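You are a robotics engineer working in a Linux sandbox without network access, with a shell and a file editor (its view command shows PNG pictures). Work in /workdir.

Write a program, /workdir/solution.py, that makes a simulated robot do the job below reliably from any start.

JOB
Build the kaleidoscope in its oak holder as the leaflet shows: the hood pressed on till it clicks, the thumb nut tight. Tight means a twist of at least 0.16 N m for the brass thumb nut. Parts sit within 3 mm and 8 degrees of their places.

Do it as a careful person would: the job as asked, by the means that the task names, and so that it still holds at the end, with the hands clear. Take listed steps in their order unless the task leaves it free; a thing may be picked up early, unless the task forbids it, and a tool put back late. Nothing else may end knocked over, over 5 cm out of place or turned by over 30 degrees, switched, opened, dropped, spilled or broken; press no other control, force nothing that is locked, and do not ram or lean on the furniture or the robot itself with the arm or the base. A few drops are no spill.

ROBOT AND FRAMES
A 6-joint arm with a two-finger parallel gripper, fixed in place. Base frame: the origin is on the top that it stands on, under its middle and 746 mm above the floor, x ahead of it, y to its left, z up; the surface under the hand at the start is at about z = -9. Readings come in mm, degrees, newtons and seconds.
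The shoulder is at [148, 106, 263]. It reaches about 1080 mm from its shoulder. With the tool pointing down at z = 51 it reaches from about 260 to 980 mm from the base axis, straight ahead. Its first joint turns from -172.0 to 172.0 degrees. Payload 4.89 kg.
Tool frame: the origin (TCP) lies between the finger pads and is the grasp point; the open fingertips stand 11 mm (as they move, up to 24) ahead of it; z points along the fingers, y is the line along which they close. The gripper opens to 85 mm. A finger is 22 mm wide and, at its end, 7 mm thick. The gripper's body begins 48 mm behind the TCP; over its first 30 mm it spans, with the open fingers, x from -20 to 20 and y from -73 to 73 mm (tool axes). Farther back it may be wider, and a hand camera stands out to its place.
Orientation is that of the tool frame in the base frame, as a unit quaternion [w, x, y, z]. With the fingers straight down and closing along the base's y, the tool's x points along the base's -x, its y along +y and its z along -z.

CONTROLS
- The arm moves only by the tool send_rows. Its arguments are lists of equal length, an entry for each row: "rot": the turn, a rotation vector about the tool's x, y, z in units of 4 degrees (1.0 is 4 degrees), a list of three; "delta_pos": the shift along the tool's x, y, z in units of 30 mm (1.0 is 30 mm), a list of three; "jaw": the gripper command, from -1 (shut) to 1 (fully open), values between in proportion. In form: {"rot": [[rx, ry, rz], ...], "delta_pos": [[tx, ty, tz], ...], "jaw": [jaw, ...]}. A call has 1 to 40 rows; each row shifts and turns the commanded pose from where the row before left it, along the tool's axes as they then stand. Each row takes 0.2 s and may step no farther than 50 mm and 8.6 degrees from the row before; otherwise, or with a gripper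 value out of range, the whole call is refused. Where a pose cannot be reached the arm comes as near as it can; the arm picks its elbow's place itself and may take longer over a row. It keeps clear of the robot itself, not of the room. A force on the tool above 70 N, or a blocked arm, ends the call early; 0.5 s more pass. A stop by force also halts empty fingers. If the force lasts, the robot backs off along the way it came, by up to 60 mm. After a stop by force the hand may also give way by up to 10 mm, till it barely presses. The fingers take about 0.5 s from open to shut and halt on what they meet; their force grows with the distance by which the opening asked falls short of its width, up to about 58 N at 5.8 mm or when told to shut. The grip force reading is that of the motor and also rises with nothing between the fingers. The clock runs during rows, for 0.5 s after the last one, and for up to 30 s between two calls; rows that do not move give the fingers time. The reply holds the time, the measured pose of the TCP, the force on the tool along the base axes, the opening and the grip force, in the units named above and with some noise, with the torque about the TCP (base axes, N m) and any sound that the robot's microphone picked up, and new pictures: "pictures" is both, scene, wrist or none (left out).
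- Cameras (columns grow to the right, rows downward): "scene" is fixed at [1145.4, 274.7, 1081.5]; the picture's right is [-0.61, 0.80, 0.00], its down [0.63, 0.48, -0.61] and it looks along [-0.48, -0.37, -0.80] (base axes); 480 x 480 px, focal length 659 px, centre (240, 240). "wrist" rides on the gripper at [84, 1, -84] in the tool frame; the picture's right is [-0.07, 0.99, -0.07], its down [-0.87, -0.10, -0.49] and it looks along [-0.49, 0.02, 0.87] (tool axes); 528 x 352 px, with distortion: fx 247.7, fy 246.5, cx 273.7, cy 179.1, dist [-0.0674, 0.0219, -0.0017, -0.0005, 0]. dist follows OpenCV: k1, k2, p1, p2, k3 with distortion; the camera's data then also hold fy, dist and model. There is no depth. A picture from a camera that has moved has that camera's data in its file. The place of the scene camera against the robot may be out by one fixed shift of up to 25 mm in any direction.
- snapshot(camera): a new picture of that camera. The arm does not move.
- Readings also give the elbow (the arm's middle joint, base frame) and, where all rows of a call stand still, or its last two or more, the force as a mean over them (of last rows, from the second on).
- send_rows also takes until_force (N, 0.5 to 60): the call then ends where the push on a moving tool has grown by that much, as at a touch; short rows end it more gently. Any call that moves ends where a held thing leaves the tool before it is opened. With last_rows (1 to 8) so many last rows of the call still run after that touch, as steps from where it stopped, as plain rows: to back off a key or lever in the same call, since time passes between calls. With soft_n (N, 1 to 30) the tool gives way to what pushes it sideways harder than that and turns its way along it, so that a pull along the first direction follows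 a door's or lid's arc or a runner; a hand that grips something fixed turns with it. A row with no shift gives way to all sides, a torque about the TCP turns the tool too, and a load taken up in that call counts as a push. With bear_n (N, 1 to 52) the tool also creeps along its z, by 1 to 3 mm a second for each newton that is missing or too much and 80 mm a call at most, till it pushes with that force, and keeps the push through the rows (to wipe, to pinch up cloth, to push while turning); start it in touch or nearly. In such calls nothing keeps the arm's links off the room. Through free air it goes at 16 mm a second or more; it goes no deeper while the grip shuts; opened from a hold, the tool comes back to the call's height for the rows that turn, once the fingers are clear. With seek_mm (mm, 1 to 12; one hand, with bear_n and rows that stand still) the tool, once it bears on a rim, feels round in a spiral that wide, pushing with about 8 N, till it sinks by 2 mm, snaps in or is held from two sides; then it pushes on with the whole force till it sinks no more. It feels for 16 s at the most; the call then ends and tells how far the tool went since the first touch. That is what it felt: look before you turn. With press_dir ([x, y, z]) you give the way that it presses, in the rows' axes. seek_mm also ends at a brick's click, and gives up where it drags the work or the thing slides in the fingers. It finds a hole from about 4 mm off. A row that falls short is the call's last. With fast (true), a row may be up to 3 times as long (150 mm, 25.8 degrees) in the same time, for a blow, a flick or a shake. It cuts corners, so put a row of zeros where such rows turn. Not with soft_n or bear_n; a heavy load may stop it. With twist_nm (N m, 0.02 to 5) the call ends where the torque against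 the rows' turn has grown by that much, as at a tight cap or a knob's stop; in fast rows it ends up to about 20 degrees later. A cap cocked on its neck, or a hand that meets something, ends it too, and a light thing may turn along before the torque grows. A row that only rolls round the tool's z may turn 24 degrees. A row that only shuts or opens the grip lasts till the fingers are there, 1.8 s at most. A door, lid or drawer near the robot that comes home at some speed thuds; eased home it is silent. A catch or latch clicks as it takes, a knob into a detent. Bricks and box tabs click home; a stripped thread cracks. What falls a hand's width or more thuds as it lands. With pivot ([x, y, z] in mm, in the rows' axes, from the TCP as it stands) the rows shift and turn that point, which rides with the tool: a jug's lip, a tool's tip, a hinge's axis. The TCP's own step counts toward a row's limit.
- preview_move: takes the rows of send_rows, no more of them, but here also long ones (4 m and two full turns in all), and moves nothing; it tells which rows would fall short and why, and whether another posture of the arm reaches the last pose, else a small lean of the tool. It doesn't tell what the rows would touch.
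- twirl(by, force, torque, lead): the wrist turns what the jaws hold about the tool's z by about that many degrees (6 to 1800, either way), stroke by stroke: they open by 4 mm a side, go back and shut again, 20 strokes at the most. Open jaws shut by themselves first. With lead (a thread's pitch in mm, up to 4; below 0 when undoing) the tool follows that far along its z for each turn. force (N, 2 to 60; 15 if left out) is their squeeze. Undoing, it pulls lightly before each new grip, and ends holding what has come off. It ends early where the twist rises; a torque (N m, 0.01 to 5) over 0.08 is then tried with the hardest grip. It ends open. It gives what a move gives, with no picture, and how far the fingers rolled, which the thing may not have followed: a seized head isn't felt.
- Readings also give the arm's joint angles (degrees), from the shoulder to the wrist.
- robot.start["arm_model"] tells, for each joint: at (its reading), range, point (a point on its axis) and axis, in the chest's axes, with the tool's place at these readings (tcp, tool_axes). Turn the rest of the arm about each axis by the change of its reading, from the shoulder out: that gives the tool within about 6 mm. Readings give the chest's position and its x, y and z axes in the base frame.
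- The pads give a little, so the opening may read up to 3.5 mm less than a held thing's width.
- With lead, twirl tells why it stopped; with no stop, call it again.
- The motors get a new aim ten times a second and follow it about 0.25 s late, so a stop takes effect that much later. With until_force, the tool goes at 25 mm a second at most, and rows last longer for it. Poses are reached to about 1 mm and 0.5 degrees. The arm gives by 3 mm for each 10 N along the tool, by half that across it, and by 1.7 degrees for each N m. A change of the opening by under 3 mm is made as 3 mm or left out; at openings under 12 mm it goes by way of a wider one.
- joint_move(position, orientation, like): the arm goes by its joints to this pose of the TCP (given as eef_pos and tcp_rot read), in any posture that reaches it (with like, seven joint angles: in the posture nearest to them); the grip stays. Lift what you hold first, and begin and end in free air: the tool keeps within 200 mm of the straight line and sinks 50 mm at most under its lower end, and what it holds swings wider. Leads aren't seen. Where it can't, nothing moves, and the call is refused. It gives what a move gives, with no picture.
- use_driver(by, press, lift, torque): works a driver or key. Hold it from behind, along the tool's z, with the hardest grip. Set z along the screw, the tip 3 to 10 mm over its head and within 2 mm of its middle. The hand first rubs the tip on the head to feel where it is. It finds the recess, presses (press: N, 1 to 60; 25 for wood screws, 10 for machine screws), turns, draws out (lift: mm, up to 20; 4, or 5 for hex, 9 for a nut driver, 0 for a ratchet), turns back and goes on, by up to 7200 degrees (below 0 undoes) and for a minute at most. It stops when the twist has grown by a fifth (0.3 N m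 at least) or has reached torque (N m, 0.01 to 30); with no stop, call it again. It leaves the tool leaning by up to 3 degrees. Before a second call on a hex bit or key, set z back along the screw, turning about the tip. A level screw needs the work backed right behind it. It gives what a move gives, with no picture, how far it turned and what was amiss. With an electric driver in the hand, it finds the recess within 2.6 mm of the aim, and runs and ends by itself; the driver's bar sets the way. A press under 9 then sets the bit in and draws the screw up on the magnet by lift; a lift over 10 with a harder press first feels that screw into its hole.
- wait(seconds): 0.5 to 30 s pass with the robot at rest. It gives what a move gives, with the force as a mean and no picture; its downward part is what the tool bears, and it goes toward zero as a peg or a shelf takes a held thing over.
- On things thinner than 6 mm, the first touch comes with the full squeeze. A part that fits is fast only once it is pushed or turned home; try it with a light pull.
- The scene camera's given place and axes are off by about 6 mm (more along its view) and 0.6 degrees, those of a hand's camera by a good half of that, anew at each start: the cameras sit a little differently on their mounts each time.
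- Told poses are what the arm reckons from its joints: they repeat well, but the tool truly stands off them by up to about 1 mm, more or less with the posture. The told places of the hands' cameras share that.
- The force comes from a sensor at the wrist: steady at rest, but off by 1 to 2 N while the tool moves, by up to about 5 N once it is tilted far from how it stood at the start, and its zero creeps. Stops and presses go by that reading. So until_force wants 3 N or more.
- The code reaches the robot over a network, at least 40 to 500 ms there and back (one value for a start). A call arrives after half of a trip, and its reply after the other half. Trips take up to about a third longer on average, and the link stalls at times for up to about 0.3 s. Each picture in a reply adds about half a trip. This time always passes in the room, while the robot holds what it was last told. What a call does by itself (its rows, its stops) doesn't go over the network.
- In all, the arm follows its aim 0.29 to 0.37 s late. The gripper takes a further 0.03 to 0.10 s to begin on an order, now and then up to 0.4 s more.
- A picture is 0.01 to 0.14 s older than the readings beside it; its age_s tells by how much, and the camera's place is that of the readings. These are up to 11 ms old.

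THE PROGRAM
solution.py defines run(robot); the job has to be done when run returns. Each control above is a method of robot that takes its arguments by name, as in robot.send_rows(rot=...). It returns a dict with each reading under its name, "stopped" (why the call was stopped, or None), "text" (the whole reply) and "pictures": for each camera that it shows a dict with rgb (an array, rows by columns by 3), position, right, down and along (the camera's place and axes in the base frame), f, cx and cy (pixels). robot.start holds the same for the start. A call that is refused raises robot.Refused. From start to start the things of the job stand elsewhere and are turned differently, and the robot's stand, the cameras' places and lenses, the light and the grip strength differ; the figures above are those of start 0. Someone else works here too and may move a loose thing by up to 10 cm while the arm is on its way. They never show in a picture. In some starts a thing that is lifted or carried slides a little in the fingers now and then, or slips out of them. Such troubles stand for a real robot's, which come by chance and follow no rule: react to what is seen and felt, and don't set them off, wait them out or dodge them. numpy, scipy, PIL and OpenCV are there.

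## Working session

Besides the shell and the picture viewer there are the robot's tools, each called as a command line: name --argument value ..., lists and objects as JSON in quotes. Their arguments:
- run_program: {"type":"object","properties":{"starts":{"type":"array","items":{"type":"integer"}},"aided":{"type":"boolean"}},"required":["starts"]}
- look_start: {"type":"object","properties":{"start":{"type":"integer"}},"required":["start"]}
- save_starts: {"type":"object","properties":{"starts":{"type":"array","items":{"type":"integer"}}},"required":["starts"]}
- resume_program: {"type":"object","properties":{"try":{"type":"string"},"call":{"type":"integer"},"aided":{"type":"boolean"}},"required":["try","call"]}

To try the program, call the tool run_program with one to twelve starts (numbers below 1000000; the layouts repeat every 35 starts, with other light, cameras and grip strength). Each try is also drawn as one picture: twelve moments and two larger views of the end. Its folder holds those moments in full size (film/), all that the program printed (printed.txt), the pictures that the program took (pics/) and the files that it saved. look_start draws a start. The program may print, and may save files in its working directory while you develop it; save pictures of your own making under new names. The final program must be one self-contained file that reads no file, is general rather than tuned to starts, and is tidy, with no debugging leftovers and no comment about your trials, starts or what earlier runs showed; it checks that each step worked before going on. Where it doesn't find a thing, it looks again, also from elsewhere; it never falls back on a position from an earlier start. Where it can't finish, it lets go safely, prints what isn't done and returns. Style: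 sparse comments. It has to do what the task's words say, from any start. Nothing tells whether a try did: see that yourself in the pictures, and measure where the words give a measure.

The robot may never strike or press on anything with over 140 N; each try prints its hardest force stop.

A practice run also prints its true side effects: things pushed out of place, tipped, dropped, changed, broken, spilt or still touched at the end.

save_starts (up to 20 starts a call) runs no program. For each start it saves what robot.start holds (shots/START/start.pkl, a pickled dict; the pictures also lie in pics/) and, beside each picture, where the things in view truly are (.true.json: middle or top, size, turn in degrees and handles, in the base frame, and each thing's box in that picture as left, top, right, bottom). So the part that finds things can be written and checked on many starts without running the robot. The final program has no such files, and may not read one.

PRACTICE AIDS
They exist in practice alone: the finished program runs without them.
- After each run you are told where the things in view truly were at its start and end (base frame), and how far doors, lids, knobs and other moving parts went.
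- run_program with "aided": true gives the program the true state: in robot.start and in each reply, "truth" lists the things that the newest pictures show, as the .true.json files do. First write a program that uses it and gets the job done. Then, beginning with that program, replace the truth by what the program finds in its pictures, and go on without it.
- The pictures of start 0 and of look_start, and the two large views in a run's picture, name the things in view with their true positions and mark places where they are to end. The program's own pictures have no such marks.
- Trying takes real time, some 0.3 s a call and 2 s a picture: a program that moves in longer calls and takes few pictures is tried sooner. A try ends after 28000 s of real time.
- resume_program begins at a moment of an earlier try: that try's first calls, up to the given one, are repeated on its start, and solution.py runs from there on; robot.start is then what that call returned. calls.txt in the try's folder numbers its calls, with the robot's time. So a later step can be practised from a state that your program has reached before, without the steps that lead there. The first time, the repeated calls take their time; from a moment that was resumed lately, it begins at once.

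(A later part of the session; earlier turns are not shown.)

run_program --starts '[279,280,281,282,283,284,285,286,287,288]'

```text
start 279: the program ran to its end; ended at 1194 s after 547 calls; force stops 0; side effects: none; picture: runs/059_start279/film.png
truly, at the start (base frame, mm): mirror prism middle [838.0, 334.0, 62.0], turned -129.0 degrees; long brass sleeve middle [581.0, 362.0, 13.0], turned -14.0 degrees; blue glass wheel middle [653.0, 77.0, 6.0], turned -21.0 degrees; black spacer middle [911.0, 426.0, 3.0], turned 92.0 degrees; red glass wheel middle [487.0, 239.0, 6.0], turned -126.0 degrees; brass end hood middle [792.0, 149.0, 8.0], turned 152.0 degrees; brass thumb nut middle [851.0, 197.0, 5.0], turned -10.0 degrees; rose window leaflet middle [503.0, -311.0, 134.0], turned -136.0 degrees; yellow glass petal middle [523.0, -65.0, 8.0], turned -113.0 degrees; pink glass lozenge middle [619.0, -25.0, 9.0], turned -171.0 degrees; pink glass lozenge middle [466.0, 8.0, 9.0], turned -159.0 degrees; purple glass petal middle [538.0, 70.0, 8.0], turned -155.0 degrees; rose frame middle [352.0, -122.0, 9.0], turned -82.0 degrees; teal glass lozenge middle [416.0, 85.0, 9.0], turned -116.0 degrees; orange glass petal middle [481.0, 121.0, 8.0], turned -97.0 degrees
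truly, at the end (base frame, mm): blue glass wheel middle [761.0, 242.0, 150.0], turned -26.0 degrees; red glass wheel middle [762.0, 241.0, 174.0], turned -161.0 degrees; brass end hood middle [749.0, 266.0, 132.0], turned 100.0 degrees; brass thumb nut middle [762.0, 240.0, 188.0], turned -43.0 degrees; kaleidoscope barrel middle [742.0, 264.0, 101.0], turned -140.0 degrees; kaleidoscope leaflet middle [992.0, 105.0, 134.0], turned -142.0 degrees; pink glass lozenge middle [619.0, -25.0, 9.0], turned -171.0 degrees; purple glass petal middle [538.0, 70.0, 8.0], turned -155.0 degrees; orange glass petal middle [481.0, 121.0, 8.0], turned -97.0 degrees
With the blue wheel: stopped in row 4: the held thing left the tool; the commanded pose is now the measured one.
The kaleidoscope is built.

start 280: the program ran to its end; ended at 1063 s after 474 calls; force stops 0; side effects: none; picture: runs/059_start280/film.png
truly, at the start (base frame, mm): mirror prism middle [631.0, -427.0, 60.0], turned -113.0 degrees; long brass sleeve middle [578.0, -185.0, 7.0], turned 113.0 degrees; blue glass wheel middle [351.0, -199.0, -1.0], turned -76.0 degrees; black spacer middle [707.0, -430.0, -4.0], turned -122.0 degrees; red glass wheel middle [417.0, -434.0, -1.0], turned 66.0 degrees; brass end hood middle [779.0, -156.0, 2.0], turned 125.0 degrees; brass thumb nut middle [623.0, -180.0, -2.0], turned -103.0 degrees; copper patina bottle middle [712.0, -11.0, 66.0], turned -175.0 degrees; water cup middle [487.0, -106.0, 49.0], turned 158.0 degrees
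truly, at the end (base frame, mm): blue glass wheel middle [504.0, -332.0, 158.0], turned -116.0 degrees; red glass wheel middle [504.0, -332.0, 184.0], turned 31.0 degrees; brass end hood middle [513.0, -305.0, 137.0], turned 55.0 degrees; brass thumb nut middle [504.0, -332.0, 200.0], turned 45.0 degrees; kaleidoscope barrel middle [506.0, -302.0, 103.0], turned 175.0 degrees; kaleidoscope leaflet middle [481.0, -615.0, 123.0], turned 177.0 degrees; water cup middle [487.0, -106.0, 49.0], turned 158.0 degrees; pink glass lozenge middle [205.0, -416.0, 1.0], turned 138.0 degrees; purple glass petal middle [205.0, -304.0, 2.0], turned -157.0 degrees
The kaleidoscope is built.

start 281: the program ran to its end; ended at 1418 s after 651 calls; force stops 0; side effects: none; picture: runs/059_start281/film.png
truly, at the start (base frame, mm): mirror prism middle [764.0, -259.0, 75.0], turned 77.0 degrees; long brass sleeve middle [759.0, -308.0, 17.0], turned 55.0 degrees; blue glass wheel middle [583.0, -165.0, 9.0], turned -77.0 degrees; black spacer middle [764.0, -379.0, 5.0], turned 31.0 degrees; red glass wheel middle [522.0, -379.0, 9.0], turned 10.0 degrees; brass end hood middle [772.0, -136.0, 11.0], turned 92.0 degrees; brass thumb nut middle [909.0, -383.0, 8.0], turned 51.0 degrees; kaleidoscope barrel middle [644.0, -324.0, 120.0], turned 174.0 degrees; copper patina bottle middle [366.0, -262.0, 74.0], turned 147.0 degrees; orange glass petal middle [324.0, -178.0, 11.0], turned 157.0 degrees
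truly, at the end (base frame, mm): blue glass wheel middle [640.0, -352.0, 180.0], turned -145.0 degrees; red glass wheel middle [640.0, -352.0, 207.0], turned -40.0 degrees; brass end hood middle [650.0, -327.0, 157.0], turned 53.0 degrees; brass thumb nut middle [640.0, -352.0, 225.0], turned -26.0 degrees; kaleidoscope barrel middle [644.0, -324.0, 120.0], turned 173.0 degrees; kaleidoscope leaflet middle [595.0, -614.0, 128.0], turned 174.0 degrees; copper patina bottle middle [366.0, -262.0, 74.0], turned 147.0 degrees
With the red wheel: the red wheel is not there.
The kaleidoscope is built.

start 282: the program ran to its end; ended at 1093 s after 519 calls; force stops 0; side effects: none; picture: runs/059_start282/film.png
truly, at the start (base frame, mm): mirror prism middle [832.0, -238.0, 63.0], turned 58.0 degrees; long brass sleeve middle [601.0, -318.0, 8.0], turned -104.0 degrees; blue glass wheel middle [452.0, -161.0, 1.0], turned -113.0 degrees; black spacer middle [776.0, -288.0, -3.0], turned 49.0 degrees; red glass wheel middle [491.0, -347.0, 1.0], turned 115.0 degrees; brass end hood middle [598.0, -90.0, 3.0], turned -7.0 degrees; brass thumb nut middle [771.0, -387.0, 0.0], turned 144.0 degrees; kaleidoscope barrel middle [584.0, -252.0, 107.0], turned -178.0 degrees; orange glass petal middle [277.0, -215.0, 2.0], turned -128.0 degrees
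truly, at the end (base frame, mm): blue glass wheel middle [584.0, -281.0, 164.0], turned -154.0 degrees; red glass wheel middle [584.0, -281.0, 190.0], turned 71.0 degrees; brass end hood middle [577.0, -253.0, 142.0], turned -58.0 degrees; brass thumb nut middle [585.0, -281.0, 206.0], turned 3.0 degrees; kaleidoscope barrel middle [584.0, -251.0, 107.0], turned -178.0 degrees; kaleidoscope leaflet middle [593.0, -529.0, 132.0], turned -178.0 degrees; copper patina bottle middle [732.0, -167.0, 67.0], turned -163.0 degrees; pink glass lozenge middle [276.0, -403.0, 2.0], turned 139.0 degrees
The kaleidoscope is built.

start 283: the program ran to its end; ended at 1184 s after 580 calls; force stops 0; side effects: none; picture: runs/059_start283/film.png
truly, at the start (base frame, mm): mirror prism middle [659.0, -89.0, 64.0], turned -127.0 degrees; long brass sleeve middle [931.0, -227.0, 12.0], turned 13.0 degrees; blue glass wheel middle [474.0, -233.0, 4.0], turned 11.0 degrees; black spacer middle [543.0, -287.0, 1.0], turned -69.0 degrees; red glass wheel middle [470.0, -83.0, 4.0], turned -75.0 degrees; brass end hood middle [801.0, -122.0, 7.0], turned 36.0 degrees; brass thumb nut middle [708.0, -271.0, 3.0], turned 19.0 degrees
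truly, at the end (base frame, mm): blue glass wheel middle [656.0, -215.0, 158.0], turned -29.0 degrees; red glass wheel middle [656.0, -215.0, 183.0], turned -130.0 degrees; brass end hood middle [648.0, -190.0, 137.0], turned -55.0 degrees; brass thumb nut middle [656.0, -215.0, 198.0], turned -57.0 degrees; kaleidoscope barrel middle [654.0, -188.0, 104.0], turned -175.0 degrees; kaleidoscope leaflet middle [708.0, -464.0, 133.0], turned -167.0 degrees; pink glass lozenge middle [390.0, -356.0, 6.0], turned 147.0 degrees; purple glass petal middle [392.0, -193.0, 6.0], turned -172.0 degrees
The kaleidoscope is built.

start 284: the program ran to its end; ended at 1333 s after 611 calls; force stops 0; side effects: none; picture: runs/059_start284/film.png
truly, at the start (base frame, mm): mirror prism middle [620.0, -92.0, 66.0], turned -156.0 degrees; long brass sleeve middle [517.0, -119.0, 8.0], turned 180.0 degrees; blue glass wheel middle [477.0, -373.0, -1.0], turned 21.0 degrees; black spacer middle [728.0, -184.0, -5.0], turned -38.0 degrees; red glass wheel middle [367.0, -106.0, -1.0], turned 117.0 degrees; brass end hood middle [828.0, -371.0, 2.0], turned 66.0 degrees; brass thumb nut middle [731.0, -294.0, -2.0], turned 106.0 degrees; grinder coolant bottle middle [364.0, -293.0, 65.0], turned 51.0 degrees; pink glass lozenge middle [224.0, -379.0, 1.0], turned 159.0 degrees; purple glass petal middle [219.0, -304.0, 1.0], turned 153.0 degrees; orange glass petal middle [242.0, -235.0, 1.0], turned -125.0 degrees; yellow glass petal middle [150.0, -407.0, 1.0], turned -172.0 degrees; kaleidoscope barrel middle [583.0, -244.0, 113.0], turned -174.0 degrees; pink glass lozenge middle [142.0, -296.0, 1.0], turned 146.0 degrees; teal glass lozenge middle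 [119.0, -190.0, 1.0], turned -139.0 degrees; kaleidoscope leaflet middle [646.0, -584.0, 135.0], turned -174.0 degrees
truly, at the end (base frame, mm): blue glass wheel middle [585.0, -272.0, 174.0], turned 13.0 degrees; red glass wheel middle [585.0, -272.0, 202.0], turned 73.0 degrees; brass end hood middle [589.0, -244.0, 150.0], turned 66.0 degrees; brass thumb nut middle [585.0, -272.0, 219.0], turned -123.0 degrees; kaleidoscope barrel middle [582.0, -244.0, 113.0], turned -174.0 degrees; grinder coolant bottle middle [364.0, -293.0, 65.0], turned 51.0 degrees; kaleidoscope leaflet middle [646.0, -584.0, 135.0], turned -174.0 degrees
With the red wheel: stopped in row 2: the force on the tool changed by as much as was asked; the commanded pose now lies on the row's line, as far along as the tool got.
The kaleidoscope is built.

start 285: the program ran to its end; ended at 1210 s after 531 calls; force stops 0; side effects: none; picture: runs/059_start285/film.png
truly, at the start (base frame, mm): mirror prism middle [478.0, -436.0, 63.0], turned 109.0 degrees; long brass sleeve middle [666.0, -329.0, 9.0], turned -146.0 degrees; blue glass wheel middle [375.0, -233.0, 1.0], turned 115.0 degrees; black spacer middle [483.0, -400.0, -2.0], turned 81.0 degrees; red glass wheel middle [330.0, -370.0, 1.0], turned 78.0 degrees; brass end hood middle [634.0, -243.0, 4.0], turned 30.0 degrees; brass thumb nut middle [708.0, -433.0, 0.0], turned 118.0 degrees; kaleidoscope barrel middle [535.0, -303.0, 106.0], turned 176.0 degrees; kaleidoscope leaflet middle [499.0, -613.0, 141.0], turned 177.0 degrees; purple glass petal middle [265.0, -264.0, 4.0], turned 144.0 degrees
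truly, at the end (base frame, mm): blue glass wheel middle [533.0, -334.0, 163.0], turned 81.0 degrees; red glass wheel middle [533.0, -334.0, 189.0], turned 61.0 degrees; brass end hood middle [528.0, -305.0, 141.0], turned -63.0 degrees; brass thumb nut middle [533.0, -334.0, 205.0], turned 74.0 degrees; kaleidoscope barrel middle [535.0, -304.0, 106.0], turned 177.0 degrees; kaleidoscope leaflet middle [499.0, -613.0, 141.0], turned 177.0 degrees; purple glass petal middle [265.0, -264.0, 4.0], turned 144.0 degrees; pink glass lozenge middle [226.0, -409.0, 3.0], turned -170.0 degrees; grinder coolant bottle middle [828.0, -299.0, 66.0], turned 5.0 degrees
The kaleidoscope is built.

start 286: the program ran to its end; ended at 1261 s after 592 calls; force stops 0; side effects: none; picture: runs/059_start286/film.png
truly, at the start (base frame, mm): mirror prism middle [826.0, 10.0, 77.0], turned 64.0 degrees; long brass sleeve middle [688.0, 347.0, 17.0], turned 70.0 degrees; blue glass wheel middle [596.0, -104.0, 9.0], turned 95.0 degrees; black spacer middle [623.0, 127.0, 5.0], turned -5.0 degrees; red glass wheel middle [498.0, 55.0, 9.0], turned 95.0 degrees; brass end hood middle [862.0, 213.0, 12.0], turned 78.0 degrees; brass thumb nut middle [936.0, 274.0, 8.0], turned 47.0 degrees; pink glass lozenge middle [441.0, -131.0, 10.0], turned -113.0 degrees; purple glass petal middle [465.0, -74.0, 10.0], turned -142.0 degrees; teal glass lozenge middle [366.0, -49.0, 10.0], turned -127.0 degrees; pink glass lozenge middle [518.0, -144.0, 10.0], turned -155.0 degrees; yellow glass petal middle [525.0, -218.0, 10.0], turned -115.0 degrees; orange glass petal middle [405.0, 30.0, 10.0], turned -166.0 degrees; rose frame middle [299.0, -253.0, 11.0], turned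 -97.0 degrees
truly, at the end (base frame, mm): blue glass wheel middle [752.0, 118.0, 184.0], turned 73.0 degrees; red glass wheel middle [753.0, 117.0, 213.0], turned 59.0 degrees; brass end hood middle [740.0, 146.0, 162.0], turned 98.0 degrees; brass thumb nut middle [754.0, 117.0, 231.0], turned 105.0 degrees; kaleidoscope barrel middle [733.0, 144.0, 124.0], turned -142.0 degrees; kaleidoscope leaflet middle [923.0, -100.0, 153.0], turned -140.0 degrees
With the thumb nut: the thumb nut is not there.
The kaleidoscope is built.

start 287: the program ran to its end; ended at 1243 s after 518 calls; force stops 0; side effects: none; picture: runs/059_start287/film.png
truly, at the start (base frame, mm): mirror prism middle [921.0, -281.0, 61.0], turned -134.0 degrees; long brass sleeve middle [925.0, -107.0, 9.0], turned -119.0 degrees; blue glass wheel middle [552.0, -83.0, 2.0], turned 23.0 degrees; black spacer middle [769.0, -285.0, -1.0], turned -10.0 degrees; red glass wheel middle [524.0, -389.0, 2.0], turned 42.0 degrees; brass end hood middle [714.0, -101.0, 5.0], turned 15.0 degrees; brass thumb nut middle [957.0, -202.0, 1.0], turned -34.0 degrees; purple glass petal middle [340.0, -299.0, 5.0], turned 153.0 degrees; orange glass petal middle [331.0, -157.0, 5.0], turned -145.0 degrees; kaleidoscope barrel middle [661.0, -236.0, 102.0], turned -175.0 degrees; pink glass lozenge middle [255.0, -290.0, 5.0], turned -175.0 degrees; pink glass lozenge middle [356.0, -407.0, 5.0], turned -147.0 degrees; teal glass lozenge middle [203.0, -218.0, 5.0], turned 175.0 degrees
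truly, at the end (base frame, mm): blue glass wheel middle [664.0, -264.0, 156.0], turned -32.0 degrees; red glass wheel middle [665.0, -264.0, 180.0], turned 18.0 degrees; brass end hood middle [655.0, -238.0, 135.0], turned -54.0 degrees; brass thumb nut middle [664.0, -264.0, 196.0], turned 82.0 degrees; kaleidoscope barrel middle [661.0, -236.0, 102.0], turned -174.0 degrees; kaleidoscope leaflet middle [555.0, -569.0, 139.0], turned -175.0 degrees; pink glass lozenge middle [356.0, -407.0, 5.0], turned -147.0 degrees; purple glass petal middle [340.0, -299.0, 5.0], turned 153.0 degrees
The kaleidoscope is built.

start 288: the program ran to its end; ended at 1109 s after 530 calls; force stops 0; side effects: none; picture: runs/059_start288/film.png
truly, at the start (base frame, mm): mirror prism middle [771.0, -436.0, 70.0], turned 178.0 degrees; long brass sleeve middle [648.0, -192.0, 15.0], turned -60.0 degrees; blue glass wheel middle [493.0, -98.0, 7.0], turned -106.0 degrees; black spacer middle [878.0, -274.0, 4.0], turned 141.0 degrees; red glass wheel middle [412.0, -401.0, 7.0], turned -166.0 degrees; brass end hood middle [695.0, -442.0, 10.0], turned -90.0 degrees; brass thumb nut middle [717.0, -269.0, 6.0], turned -174.0 degrees
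truly, at the end (base frame, mm): blue glass wheel middle [641.0, -335.0, 171.0], turned -167.0 degrees; red glass wheel middle [641.0, -335.0, 197.0], turned 162.0 degrees; brass end hood middle [642.0, -296.0, 149.0], turned 179.0 degrees; brass thumb nut middle [641.0, -335.0, 214.0], turned -82.0 degrees; kaleidoscope barrel middle [642.0, -306.0, 114.0], turned 179.0 degrees; kaleidoscope leaflet middle [643.0, -609.0, 144.0], turned 179.0 degrees; pink glass lozenge middle [322.0, -464.0, 9.0], turned -148.0 degrees
The kaleidoscope is built.
```

```bash
cd /workdir && cmp solution.py final_056.py && echo same
```

```text
same
```

run_program --starts '[289,290,291,292,293,294,295,296]'

```text
start 289: the program ran to its end; ended at 1075 s after 475 calls; force stops 0; side effects: none; picture: runs/060_start289/film.png
truly, at the start (base frame, mm): mirror prism middle [628.0, -241.0, 55.0], turned -62.0 degrees; long brass sleeve middle [566.0, -205.0, 9.0], turned -55.0 degrees; blue glass wheel middle [508.0, -147.0, 2.0], turned 47.0 degrees; red glass wheel middle [519.0, -409.0, 2.0], turned -93.0 degrees; brass end hood middle [841.0, -170.0, 5.0], turned 158.0 degrees; brass thumb nut middle [818.0, -416.0, 1.0], turned -163.0 degrees; orange glass petal middle [409.0, -203.0, 4.0], turned -177.0 degrees
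truly, at the end (base frame, mm): blue glass wheel middle [680.0, -380.0, 139.0], turned -33.0 degrees; red glass wheel middle [680.0, -381.0, 162.0], turned -129.0 degrees; brass end hood middle [688.0, -356.0, 122.0], turned 54.0 degrees; brass thumb nut middle [679.0, -381.0, 176.0], turned 37.0 degrees; kaleidoscope barrel middle [682.0, -353.0, 92.0], turned 174.0 degrees; kaleidoscope leaflet middle [652.0, -635.0, 120.0], turned 174.0 degrees; pink glass lozenge middle [422.0, -410.0, 5.0], turned 125.0 degrees; purple glass petal middle [416.0, -311.0, 4.0], turned -147.0 degrees
The kaleidoscope is built.

start 290: the program ran to its end; ended at 942 s after 474 calls; force stops 0; side effects: none; picture: runs/060_start290/film.png
truly, at the start (base frame, mm): mirror prism middle [801.0, -421.0, 58.0], turned 78.0 degrees; long brass sleeve middle [746.0, -261.0, 12.0], turned 172.0 degrees; blue glass wheel middle [534.0, -129.0, 5.0], turned -93.0 degrees; black spacer middle [650.0, -178.0, 2.0], turned -138.0 degrees; red glass wheel middle [417.0, -267.0, 5.0], turned 20.0 degrees; brass end hood middle [761.0, -159.0, 7.0], turned -112.0 degrees; brass thumb nut middle [797.0, -334.0, 4.0], turned -159.0 degrees; kaleidoscope barrel middle [577.0, -278.0, 94.0], turned 177.0 degrees; water cup middle [342.0, -73.0, 50.0], turned 25.0 degrees; orange glass petal middle [336.0, -207.0, 8.0], turned -168.0 degrees
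truly, at the end (base frame, mm): blue glass wheel middle [575.0, -308.0, 141.0], turned -156.0 degrees; red glass wheel middle [575.0, -309.0, 163.0], turned -13.0 degrees; brass end hood middle [577.0, -273.0, 124.0], turned 177.0 degrees; brass thumb nut middle [575.0, -310.0, 176.0], turned 165.0 degrees; kaleidoscope barrel middle [576.0, -281.0, 94.0], turned 177.0 degrees; kaleidoscope leaflet middle [526.0, -522.0, 120.0], turned 172.0 degrees; pink glass lozenge middle [296.0, -391.0, 8.0], turned 142.0 degrees; orange glass petal middle [336.0, -207.0, 8.0], turned -168.0 degrees; purple glass petal middle [274.0, -301.0, 8.0], turned -176.0 degrees
The kaleidoscope is built.

start 291: the program ran to its end; ended at 1728 s after 755 calls; force stops 0; side effects: none; picture: runs/060_start291/film.png
truly, at the start (base frame, mm): mirror prism middle [445.0, -268.0, 59.0], turned -167.0 degrees; long brass sleeve middle [751.0, -302.0, 7.0], turned -157.0 degrees; blue glass wheel middle [446.0, -180.0, 0.0], turned 168.0 degrees; black spacer middle [596.0, -389.0, -4.0], turned -168.0 degrees; red glass wheel middle [359.0, -361.0, 0.0], turned -143.0 degrees; brass end hood middle [791.0, -101.0, 2.0], turned -144.0 degrees; brass thumb nut middle [557.0, -206.0, -1.0], turned -168.0 degrees; kaleidoscope barrel middle [584.0, -280.0, 101.0], turned 178.0 degrees; copper patina bottle middle [651.0, -69.0, 57.0], turned -87.0 degrees; grinder coolant bottle middle [710.0, -193.0, 57.0], turned -137.0 degrees; purple glass petal middle [295.0, -282.0, 0.0], turned 172.0 degrees; orange glass petal middle [287.0, -138.0, 0.0], turned 154.0 degrees; kaleidoscope leaflet middle [541.0, -545.0, 110.0], turned 175.0 degrees; pink glass lozenge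 middle [225.0, -277.0, 1.0], turned -155.0 degrees; teal glass lozenge middle [218.0, -178.0, 1.0], turned 159.0 degrees; pink glass lozenge middle [269.0, -417.0, 1.0], turned 151.0 degrees
truly, at the end (base frame, mm): blue glass wheel middle [583.0, -309.0, 155.0], turned 110.0 degrees; red glass wheel middle [583.0, -310.0, 180.0], turned -174.0 degrees; brass end hood middle [584.0, -275.0, 135.0], turned 178.0 degrees; brass thumb nut middle [583.0, -310.0, 196.0], turned -39.0 degrees; kaleidoscope barrel middle [584.0, -283.0, 101.0], turned 178.0 degrees; kaleidoscope leaflet middle [541.0, -545.0, 110.0], turned 175.0 degrees; grinder coolant bottle middle [710.0, -193.0, 57.0], turned -137.0 degrees; copper patina bottle middle [651.0, -69.0, 57.0], turned -87.0 degrees; purple glass petal middle [295.0, -282.0, 0.0], turned 172.0 degrees; pink glass lozenge middle [269.0, -417.0, 1.0], turned 151.0 degrees
With the sleeve: stopped in row 6: the held thing left the tool; the commanded pose is now the measured one.
While letting go of the sleeve: stopped in row 7: the held thing left the tool; the commanded pose is now the measured one.
With the blue wheel: the blue wheel is not there.
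The kaleidoscope is built.

start 292: the program ran to its end; ended at 1118 s after 536 calls; force stops 0; side effects: none; picture: runs/060_start292/film.png
truly, at the start (base frame, mm): mirror prism middle [575.0, -347.0, 65.0], turned 3.0 degrees; long brass sleeve middle [578.0, -398.0, 11.0], turned 115.0 degrees; blue glass wheel middle [338.0, -321.0, 3.0], turned -87.0 degrees; black spacer middle [449.0, -201.0, 0.0], turned -49.0 degrees; red glass wheel middle [460.0, -83.0, 3.0], turned -8.0 degrees; brass end hood middle [835.0, -208.0, 6.0], turned 171.0 degrees; brass thumb nut middle [513.0, -403.0, 2.0], turned -52.0 degrees; rose window leaflet middle [-34.0, -517.0, 119.0], turned 178.0 degrees; pink glass lozenge middle [234.0, -375.0, 5.0], turned 178.0 degrees; yellow glass petal middle [113.0, -358.0, 4.0], turned 146.0 degrees; pink glass lozenge middle [171.0, -255.0, 5.0], turned 177.0 degrees; purple glass petal middle [260.0, -271.0, 4.0], turned 164.0 degrees; kaleidoscope leaflet middle [522.0, -539.0, 119.0], turned 178.0 degrees; teal glass lozenge middle [131.0, -173.0, 5.0], turned 172.0 degrees; orange glass petal middle [279.0, -182.0, 4.0], turned -151.0 degrees; rose frame middle [-24.0, -261.0, 4.0], turned 178.0 degrees
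truly, at the end (base frame, mm): blue glass wheel middle [531.0, -290.0, 164.0], turned -116.0 degrees; red glass wheel middle [531.0, -290.0, 189.0], turned -70.0 degrees; brass end hood middle [533.0, -253.0, 142.0], turned 178.0 degrees; brass thumb nut middle [531.0, -290.0, 206.0], turned -143.0 degrees; kaleidoscope barrel middle [532.0, -262.0, 108.0], turned 178.0 degrees; kaleidoscope leaflet middle [522.0, -539.0, 119.0], turned 178.0 degrees; copper patina bottle middle [667.0, -117.0, 63.0], turned 17.0 degrees; purple glass petal middle [260.0, -271.0, 4.0], turned 164.0 degrees; grinder coolant bottle middle [801.0, -358.0, 63.0], turned 119.0 degrees; pink glass lozenge middle [234.0, -375.0, 5.0], turned 178.0 degrees; orange glass petal middle [279.0, -182.0, 4.0], turned -151.0 degrees
With the hood: stopped in row 5: the held thing left the tool; the commanded pose is now the measured one.
With the red wheel: the red wheel is not there.
The kaleidoscope is built.

start 293: the program ran to its end; ended at 1271 s after 581 calls; force stops 0; side effects: none; picture: runs/060_start293/film.png
truly, at the start (base frame, mm): mirror prism middle [876.0, -354.0, 67.0], turned 139.0 degrees; long brass sleeve middle [975.0, -295.0, 10.0], turned 9.0 degrees; blue glass wheel middle [823.0, -194.0, 2.0], turned 106.0 degrees; black spacer middle [755.0, -442.0, -2.0], turned -136.0 degrees; red glass wheel middle [524.0, -386.0, 2.0], turned 120.0 degrees; brass end hood middle [622.0, -156.0, 4.0], turned 38.0 degrees; brass thumb nut middle [645.0, -311.0, 1.0], turned 173.0 degrees; yellow glass petal middle [345.0, -452.0, 3.0], turned 175.0 degrees; pink glass lozenge middle [422.0, -430.0, 2.0], turned 166.0 degrees; pink glass lozenge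 middle [329.0, -353.0, 2.0], turned 152.0 degrees; purple glass petal middle [444.0, -327.0, 3.0], turned 130.0 degrees; rose window leaflet middle [152.0, -612.0, 122.0], turned 175.0 degrees; teal glass lozenge middle [358.0, -224.0, 2.0], turned 164.0 degrees; orange glass petal middle [433.0, -221.0, 3.0], turned 171.0 degrees; rose frame middle [145.0, -355.0, 3.0], turned 137.0 degrees
truly, at the end (base frame, mm): blue glass wheel middle [719.0, -391.0, 171.0], turned 41.0 degrees; red glass wheel middle [719.0, -392.0, 198.0], turned 85.0 degrees; brass end hood middle [716.0, -364.0, 149.0], turned -65.0 degrees; brass thumb nut middle [719.0, -393.0, 215.0], turned 152.0 degrees; kaleidoscope barrel middle [722.0, -361.0, 113.0], turned 174.0 degrees; kaleidoscope leaflet middle [631.0, -670.0, 122.0], turned 174.0 degrees; grinder coolant bottle middle [919.0, -489.0, 66.0], turned -139.0 degrees; pink glass lozenge middle [422.0, -430.0, 2.0], turned 166.0 degrees; purple glass petal middle [444.0, -327.0, 3.0], turned 130.0 degrees
The kaleidoscope is built.

start 294: the program ran to its end; ended at 1327 s after 639 calls; force stops 0; side effects: none; picture: runs/060_start294/film.png
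truly, at the start (base frame, mm): mirror prism middle [876.0, -190.0, 66.0], turned -29.0 degrees; long brass sleeve middle [704.0, -185.0, 8.0], turned 128.0 degrees; blue glass wheel middle [369.0, -307.0, 0.0], turned -127.0 degrees; black spacer middle [688.0, -253.0, -4.0], turned -101.0 degrees; red glass wheel middle [556.0, -21.0, 0.0], turned -141.0 degrees; brass end hood middle [752.0, -294.0, 3.0], turned 78.0 degrees; brass thumb nut middle [775.0, -209.0, -1.0], turned -173.0 degrees; grinder coolant bottle middle [402.0, -134.0, 65.0], turned 93.0 degrees; kaleidoscope barrel middle [571.0, -240.0, 112.0], turned -173.0 degrees; purple glass petal middle [272.0, -306.0, 2.0], turned -159.0 degrees; orange glass petal middle [273.0, -170.0, 2.0], turned -164.0 degrees; water cup middle [322.0, -6.0, 49.0], turned 30.0 degrees; pink glass lozenge middle [250.0, -367.0, 2.0], turned -165.0 degrees; teal glass lozenge middle [185.0, -228.0, 2.0], turned 160.0 degrees
truly, at the end (base frame, mm): blue glass wheel middle [575.0, -275.0, 172.0], turned -150.0 degrees; red glass wheel middle [575.0, -276.0, 200.0], turned 129.0 degrees; brass end hood middle [578.0, -245.0, 150.0], turned 66.0 degrees; brass thumb nut middle [575.0, -276.0, 217.0], turned 59.0 degrees; kaleidoscope barrel middle [571.0, -243.0, 113.0], turned -173.0 degrees; kaleidoscope leaflet middle [588.0, -572.0, 124.0], turned -173.0 degrees; grinder coolant bottle middle [402.0, -134.0, 65.0], turned 93.0 degrees; purple glass petal middle [272.0, -306.0, 2.0], turned -159.0 degrees
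With the thumb nut: stopped in row 6: the held thing left the tool; the commanded pose is now the measured one.
The kaleidoscope is built.

start 295: the program ran to its end; ended at 1203 s after 508 calls; force stops 0; side effects: none; picture: runs/060_start295/film.png
truly, at the start (base frame, mm): mirror prism middle [386.0, -767.0, 63.0], turned -17.0 degrees; long brass sleeve middle [267.0, -792.0, 9.0], turned -85.0 degrees; blue glass wheel middle [229.0, -433.0, 2.0], turned 61.0 degrees; black spacer middle [488.0, -486.0, -2.0], turned -52.0 degrees; red glass wheel middle [80.0, -603.0, 2.0], turned -42.0 degrees; brass end hood middle [450.0, -611.0, 4.0], turned -77.0 degrees; brass thumb nut middle [516.0, -700.0, 1.0], turned -77.0 degrees; kaleidoscope barrel middle [300.0, -654.0, 105.0], turned 141.0 degrees; purple glass petal middle [30.0, -476.0, 5.0], turned 99.0 degrees; orange glass petal middle [132.0, -326.0, 5.0], turned 109.0 degrees; pink glass lozenge middle [-2.0, -559.0, 4.0], turned -172.0 degrees
truly, at the end (base frame, mm): blue glass wheel middle [282.0, -677.0, 160.0], turned 20.0 degrees; red glass wheel middle [282.0, -677.0, 185.0], turned -66.0 degrees; brass end hood middle [294.0, -651.0, 139.0], turned -98.0 degrees; brass thumb nut middle [282.0, -677.0, 202.0], turned 164.0 degrees; kaleidoscope barrel middle [300.0, -654.0, 105.0], turned 142.0 degrees; kaleidoscope leaflet middle [66.0, -884.0, 122.0], turned 141.0 degrees; pink glass lozenge middle [-2.0, -559.0, 4.0], turned -172.0 degrees; purple glass petal middle [30.0, -476.0, 5.0], turned 99.0 degrees
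With the spacer: the spacer is not there.
The kaleidoscope is built.

start 296: the program ran to its end; ended at 1069 s after 530 calls; force stops 0; side effects: none; picture: runs/060_start296/film.png
truly, at the start (base frame, mm): mirror prism middle [698.0, -388.0, 59.0], turned -97.0 degrees; long brass sleeve middle [583.0, -253.0, 9.0], turned -28.0 degrees; blue glass wheel middle [470.0, -189.0, 2.0], turned 70.0 degrees; black spacer middle [721.0, -271.0, -1.0], turned -93.0 degrees; red glass wheel middle [404.0, -397.0, 2.0], turned -26.0 degrees; brass end hood middle [825.0, -377.0, 5.0], turned -37.0 degrees; brass thumb nut middle [489.0, -410.0, 1.0], turned 141.0 degrees; kaleidoscope barrel middle [573.0, -342.0, 98.0], turned 174.0 degrees
truly, at the end (base frame, mm): blue glass wheel middle [571.0, -368.0, 150.0], turned 20.0 degrees; red glass wheel middle [571.0, -368.0, 174.0], turned -60.0 degrees; brass end hood middle [567.0, -343.0, 131.0], turned -65.0 degrees; brass thumb nut middle [571.0, -368.0, 189.0], turned 77.0 degrees; kaleidoscope barrel middle [573.0, -342.0, 98.0], turned 175.0 degrees; kaleidoscope leaflet middle [541.0, -640.0, 113.0], turned 174.0 degrees; purple glass petal middle [312.0, -348.0, 4.0], turned -143.0 degrees; yellow glass petal middle [251.0, -389.0, 4.0], turned 123.0 degrees; pink glass lozenge middle [242.0, -456.0, 5.0], turned -148.0 degrees; orange glass petal middle [297.0, -243.0, 4.0], turned -175.0 degrees
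The kaleidoscope is built.
```

```bash
cd /workdir && cmp solution.py final_056.py && echo same
```

```text
same
```

run_program --starts '[297,298,299,300,301,302,303]'

```text
start 297: the program ran to its end; ended at 1139 s after 550 calls; force stops 0; side effects: none; picture: runs/061_start297/film.png
truly, at the start (base frame, mm): mirror prism middle [875.0, -276.0, 56.0], turned -14.0 degrees; long brass sleeve middle [842.0, -153.0, 8.0], turned -134.0 degrees; blue glass wheel middle [498.0, -253.0, 1.0], turned -72.0 degrees; black spacer middle [777.0, -222.0, -2.0], turned 114.0 degrees; red glass wheel middle [525.0, -393.0, 1.0], turned 153.0 degrees; brass end hood middle [787.0, -307.0, 4.0], turned -141.0 degrees; brass thumb nut middle [707.0, -240.0, 1.0], turned 12.0 degrees; orange glass petal middle [380.0, -173.0, 4.0], turned 174.0 degrees; purple glass petal middle [394.0, -263.0, 4.0], turned -146.0 degrees; kaleidoscope barrel middle [672.0, -308.0, 94.0], turned 177.0 degrees; teal glass lozenge middle [320.0, -166.0, 4.0], turned 179.0 degrees; pink glass lozenge middle [321.0, -321.0, 4.0], turned 166.0 degrees; pink glass lozenge middle [342.0, -438.0, 4.0], turned -155.0 degrees; yellow glass petal middle [287.0, -422.0, 4.0], turned 165.0 degrees
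truly, at the end (base frame, mm): blue glass wheel middle [671.0, -334.0, 144.0], turned -118.0 degrees; red glass wheel middle [671.0, -334.0, 167.0], turned 120.0 degrees; brass end hood middle [672.0, -299.0, 125.0], turned 177.0 degrees; brass thumb nut middle [670.0, -334.0, 182.0], turned -166.0 degrees; kaleidoscope barrel middle [672.0, -308.0, 94.0], turned 177.0 degrees; kaleidoscope leaflet middle [765.0, -574.0, 116.0], turned -180.0 degrees; purple glass petal middle [394.0, -263.0, 4.0], turned -146.0 degrees; pink glass lozenge middle [342.0, -438.0, 4.0], turned -155.0 degrees
With the hood: the hood is not there.
The kaleidoscope is built.

start 298: the program ran to its end; ended at 1007 s after 506 calls; force stops 0; side effects: none; picture: runs/061_start298/film.png
truly, at the start (base frame, mm): mirror prism middle [645.0, -367.0, 63.0], turned -17.0 degrees; long brass sleeve middle [562.0, -365.0, 13.0], turned -89.0 degrees; blue glass wheel middle [508.0, -86.0, 6.0], turned 97.0 degrees; black spacer middle [683.0, -334.0, 2.0], turned 12.0 degrees; red glass wheel middle [408.0, -309.0, 6.0], turned -10.0 degrees; brass end hood middle [654.0, -137.0, 8.0], turned -74.0 degrees; brass thumb nut middle [835.0, -332.0, 5.0], turned -141.0 degrees; grinder coolant bottle middle [303.0, -31.0, 66.0], turned -164.0 degrees
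truly, at the end (base frame, mm): blue glass wheel middle [612.0, -261.0, 154.0], turned 41.0 degrees; red glass wheel middle [612.0, -262.0, 178.0], turned -36.0 degrees; brass end hood middle [610.0, -226.0, 135.0], turned -176.0 degrees; brass thumb nut middle [612.0, -262.0, 193.0], turned -179.0 degrees; kaleidoscope barrel middle [610.0, -234.0, 102.0], turned -176.0 degrees; kaleidoscope leaflet middle [641.0, -522.0, 135.0], turned -176.0 degrees; purple glass petal middle [336.0, -264.0, 8.0], turned 152.0 degrees; pink glass lozenge middle [301.0, -358.0, 8.0], turned -155.0 degrees
With the hood: the hood is not there.
The kaleidoscope is built.

start 299: the program ran to its end; ended at 1424 s after 653 calls; force stops 0; side effects: none; picture: runs/061_start299/film.png
truly, at the start (base frame, mm): mirror prism middle [826.0, -159.0, 67.0], turned -116.0 degrees; long brass sleeve middle [976.0, -300.0, 9.0], turned 154.0 degrees; blue glass wheel middle [569.0, -308.0, 1.0], turned 104.0 degrees; black spacer middle [834.0, -318.0, -3.0], turned -146.0 degrees; red glass wheel middle [491.0, -118.0, 1.0], turned -51.0 degrees; brass end hood middle [698.0, -66.0, 4.0], turned -116.0 degrees; brass thumb nut middle [882.0, -292.0, 0.0], turned 89.0 degrees; water cup middle [744.0, 85.0, 49.0], turned -63.0 degrees; grinder coolant bottle middle [345.0, -50.0, 65.0], turned -111.0 degrees; orange glass petal middle [361.0, -167.0, 3.0], turned -178.0 degrees; kaleidoscope barrel middle [722.0, -261.0, 113.0], turned -177.0 degrees
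truly, at the end (base frame, mm): blue glass wheel middle [724.0, -293.0, 173.0], turned 68.0 degrees; red glass wheel middle [724.0, -293.0, 200.0], turned -91.0 degrees; brass end hood middle [721.0, -252.0, 150.0], turned -176.0 degrees; brass thumb nut middle [724.0, -293.0, 218.0], turned 89.0 degrees; kaleidoscope barrel middle [722.0, -262.0, 113.0], turned -176.0 degrees; kaleidoscope leaflet middle [666.0, -551.0, 127.0], turned 178.0 degrees; pink glass lozenge middle [437.0, -348.0, 3.0], turned 141.0 degrees; purple glass petal middle [428.0, -262.0, 3.0], turned -150.0 degrees
With the thumb nut: stopped in row 5: the held thing left the tool; the commanded pose is now the measured one.
With the thumb nut: the thumb nut is not there.
The kaleidoscope is built.

start 300: the program ran to its end; ended at 1128 s after 519 calls; force stops 0; side effects: none; picture: runs/061_start300/film.png
truly, at the start (base frame, mm): mirror prism middle [448.0, -925.0, 69.0], turned -3.0 degrees; long brass sleeve middle [243.0, -757.0, 14.0], turned -25.0 degrees; blue glass wheel middle [381.0, -537.0, 6.0], turned 115.0 degrees; black spacer middle [87.0, -559.0, 2.0], turned -44.0 degrees; red glass wheel middle [284.0, -408.0, 6.0], turned 123.0 degrees; brass end hood middle [137.0, -756.0, 8.0], turned -58.0 degrees; brass thumb nut middle [558.0, -631.0, 5.0], turned -117.0 degrees; copper patina bottle middle [598.0, -441.0, 73.0], turned -82.0 degrees
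truly, at the end (base frame, mm): blue glass wheel middle [232.0, -675.0, 170.0], turned 56.0 degrees; red glass wheel middle [232.0, -675.0, 196.0], turned 65.0 degrees; brass end hood middle [246.0, -649.0, 148.0], turned -101.0 degrees; brass thumb nut middle [232.0, -675.0, 213.0], turned 93.0 degrees; kaleidoscope barrel middle [253.0, -653.0, 113.0], turned 138.0 degrees; kaleidoscope leaflet middle [22.0, -900.0, 133.0], turned 138.0 degrees; water cup middle [443.0, -739.0, 56.0], turned -6.0 degrees; grinder coolant bottle middle [-136.0, -581.0, 73.0], turned 117.0 degrees; pink glass lozenge middle [-39.0, -521.0, 9.0], turned -179.0 degrees; purple glass petal middle [33.0, -458.0, 8.0], turned 159.0 degrees
The kaleidoscope is built.

start 301: the program ran to its end; ended at 1425 s after 616 calls; force stops 0; side effects: none; picture: runs/061_start301/film.png
truly, at the start (base frame, mm): mirror prism middle [236.0, -844.0, 59.0], turned 105.0 degrees; long brass sleeve middle [328.0, -901.0, 13.0], turned -32.0 degrees; blue glass wheel middle [209.0, -510.0, 7.0], turned -135.0 degrees; black spacer middle [467.0, -804.0, 3.0], turned 60.0 degrees; red glass wheel middle [364.0, -598.0, 7.0], turned -77.0 degrees; brass end hood middle [134.0, -686.0, 9.0], turned -119.0 degrees; brass thumb nut middle [204.0, -776.0, 6.0], turned -56.0 degrees; kaleidoscope barrel middle [229.0, -678.0, 95.0], turned 132.0 degrees; kaleidoscope leaflet middle [-8.0, -826.0, 118.0], turned 130.0 degrees; purple glass petal middle [39.0, -468.0, 9.0], turned 164.0 degrees; pink glass lozenge middle [-71.0, -559.0, 9.0], turned 79.0 degrees; pink glass lozenge middle [-3.0, -407.0, 9.0], turned 159.0 degrees; orange glass petal middle [141.0, -366.0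, 9.0], turned -175.0 degrees; teal glass lozenge middle [72.0, -343.0, 9.0], turned 140.0 degrees
truly, at the end (base frame, mm): blue glass wheel middle [209.0, -696.0, 143.0], turned 178.0 degrees; red glass wheel middle [209.0, -696.0, 165.0], turned -141.0 degrees; brass end hood middle [224.0, -675.0, 125.0], turned -109.0 degrees; brass thumb nut middle [209.0, -696.0, 179.0], turned -132.0 degrees; kaleidoscope barrel middle [228.0, -678.0, 95.0], turned 131.0 degrees; kaleidoscope leaflet middle [-8.0, -826.0, 118.0], turned 130.0 degrees; pink glass lozenge middle [-71.0, -559.0, 9.0], turned 79.0 degrees; purple glass petal middle [39.0, -468.0, 9.0], turned 164.0 degrees
The kaleidoscope is built.

start 302: the program ran to its end; ended at 1729 s after 812 calls; force stops 0; side effects: none; picture: runs/061_start302/film.png
truly, at the start (base frame, mm): mirror prism middle [270.0, -552.0, 67.0], turned -68.0 degrees; long brass sleeve middle [517.0, -654.0, 9.0], turned 165.0 degrees; blue glass wheel middle [185.0, -442.0, 1.0], turned -148.0 degrees; black spacer middle [235.0, -754.0, -3.0], turned -19.0 degrees; red glass wheel middle [356.0, -601.0, 1.0], turned -35.0 degrees; brass end hood middle [384.0, -848.0, 3.0], turned -25.0 degrees; brass thumb nut middle [322.0, -813.0, 0.0], turned -179.0 degrees; kaleidoscope barrel middle [249.0, -678.0, 112.0], turned 135.0 degrees; water cup middle [84.0, -580.0, 49.0], turned -108.0 degrees; kaleidoscope leaflet middle [17.0, -821.0, 125.0], turned 140.0 degrees; purple glass petal middle [43.0, -499.0, 2.0], turned 161.0 degrees; orange glass petal middle [104.0, -381.0, 2.0], turned 142.0 degrees
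truly, at the end (base frame, mm): blue glass wheel middle [228.0, -698.0, 172.0], turned 163.0 degrees; red glass wheel middle [228.0, -698.0, 200.0], turned -94.0 degrees; brass end hood middle [255.0, -670.0, 149.0], turned 136.0 degrees; brass thumb nut middle [228.0, -698.0, 217.0], turned 69.0 degrees; kaleidoscope barrel middle [248.0, -678.0, 112.0], turned 136.0 degrees; kaleidoscope leaflet middle [17.0, -821.0, 125.0], turned 140.0 degrees; water cup middle [84.0, -580.0, 49.0], turned -108.0 degrees; purple glass petal middle [43.0, -499.0, 2.0], turned 161.0 degrees; pink glass lozenge middle [-64.0, -564.0, 2.0], turned 124.0 degrees
While letting go of the hood: stopped in row 6: the held thing left the tool; the commanded pose is now the measured one.
With the sleeve: stopped in row 8: the held thing left the tool; the commanded pose is now the measured one.
With the thumb nut: stopped in row 4: the held thing left the tool; the commanded pose is now the measured one.
The kaleidoscope is built.

start 303: the program ran to its end; ended at 1187 s after 515 calls; force stops 0; side effects: none; picture: runs/061_start303/film.png
truly, at the start (base frame, mm): mirror prism middle [858.0, -308.0, 66.0], turned -96.0 degrees; long brass sleeve middle [934.0, -162.0, 13.0], turned 137.0 degrees; blue glass wheel middle [621.0, -3.0, 5.0], turned -48.0 degrees; black spacer middle [854.0, -135.0, 1.0], turned -95.0 degrees; red glass wheel middle [651.0, -306.0, 5.0], turned 16.0 degrees; brass end hood middle [981.0, -252.0, 7.0], turned 98.0 degrees; brass thumb nut middle [829.0, 60.0, 4.0], turned -88.0 degrees; copper patina bottle middle [438.0, -25.0, 64.0], turned 175.0 degrees; orange glass petal middle [523.0, -109.0, 6.0], turned -168.0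 degrees; purple glass petal middle [552.0, -198.0, 6.0], turned -146.0 degrees; pink glass lozenge middle [487.0, -229.0, 6.0], turned -169.0 degrees; teal glass lozenge middle [417.0, -97.0, 6.0], turned -157.0 degrees; pink glass lozenge middle [545.0, -275.0, 6.0], turned 164.0 degrees; kaleidoscope barrel middle [785.0, -184.0, 109.0], turned -176.0 degrees
truly, at the end (base frame, mm): blue glass wheel middle [788.0, -211.0, 165.0], turned -118.0 degrees; red glass wheel middle [788.0, -211.0, 190.0], turned -24.0 degrees; brass end hood middle [779.0, -186.0, 143.0], turned -55.0 degrees; brass thumb nut middle [788.0, -211.0, 206.0], turned 159.0 degrees; kaleidoscope barrel middle [785.0, -185.0, 109.0], turned -175.0 degrees; kaleidoscope leaflet middle [809.0, -489.0, 132.0], turned -176.0 degrees; pink glass lozenge middle [545.0, -275.0, 6.0], turned 164.0 degrees; purple glass petal middle [552.0, -198.0, 6.0], turned -146.0 degrees; pink glass lozenge middle [487.0, -229.0, 6.0], turned -169.0 degrees; grinder coolant bottle middle [1083.0, -333.0, 64.0], turned 131.0 degrees; orange glass petal middle [523.0, -109.0, 6.0], turned -168.0 degrees
The kaleidoscope is built.
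```

```bash
cd /workdir; cmp solution.py runs/061_start303/solution.py && echo same; F=$(ls runs/0{56,59,60,61}_start*/printed.txt); echo built $(grep -l 'is built' $F | wc -l) slip_tries $(grep -l 'left the tool' $F | wc -l) slips $(cat $F | grep -c 'left the tool') touches $(cat $F | grep -c 'force on the tool'); grep -cE 'note\(|imwrite|open\(|pickle|truth' solution.py
python3 - <<'P'
import cv2,glob,numpy as np
fs=sorted(glob.glob('runs/06[01]_start*/film.png'))[-10:]
im=[cv2.resize(cv2.imread(f)[600:,120:520],(300,300),interpolation=cv2.INTER_AREA) for f in fs]
cv2.imwrite('tmp/ends.png',np.vstack([np.hstack(im[:5]),np.hstack(im[5:])]))
P
```

```text
same
built 35 slip_tries 9 slips 12 touches 1
0
```

View /workdir/tmp/ends.png

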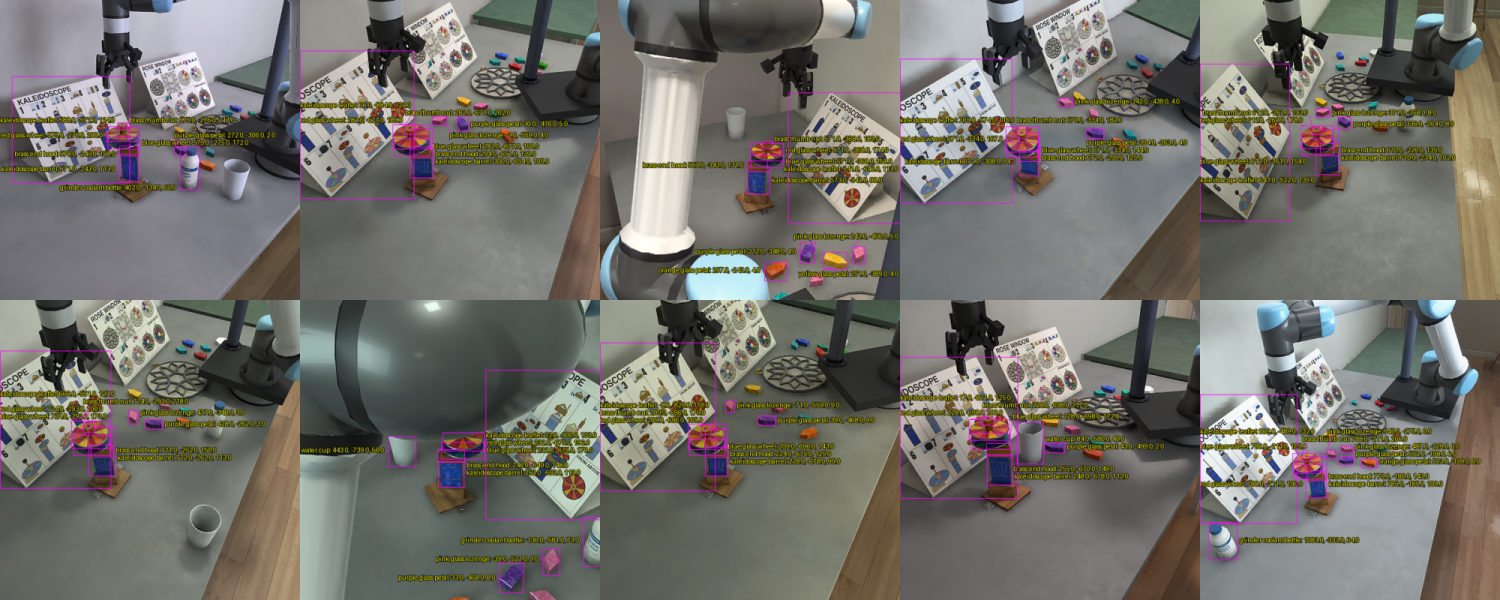

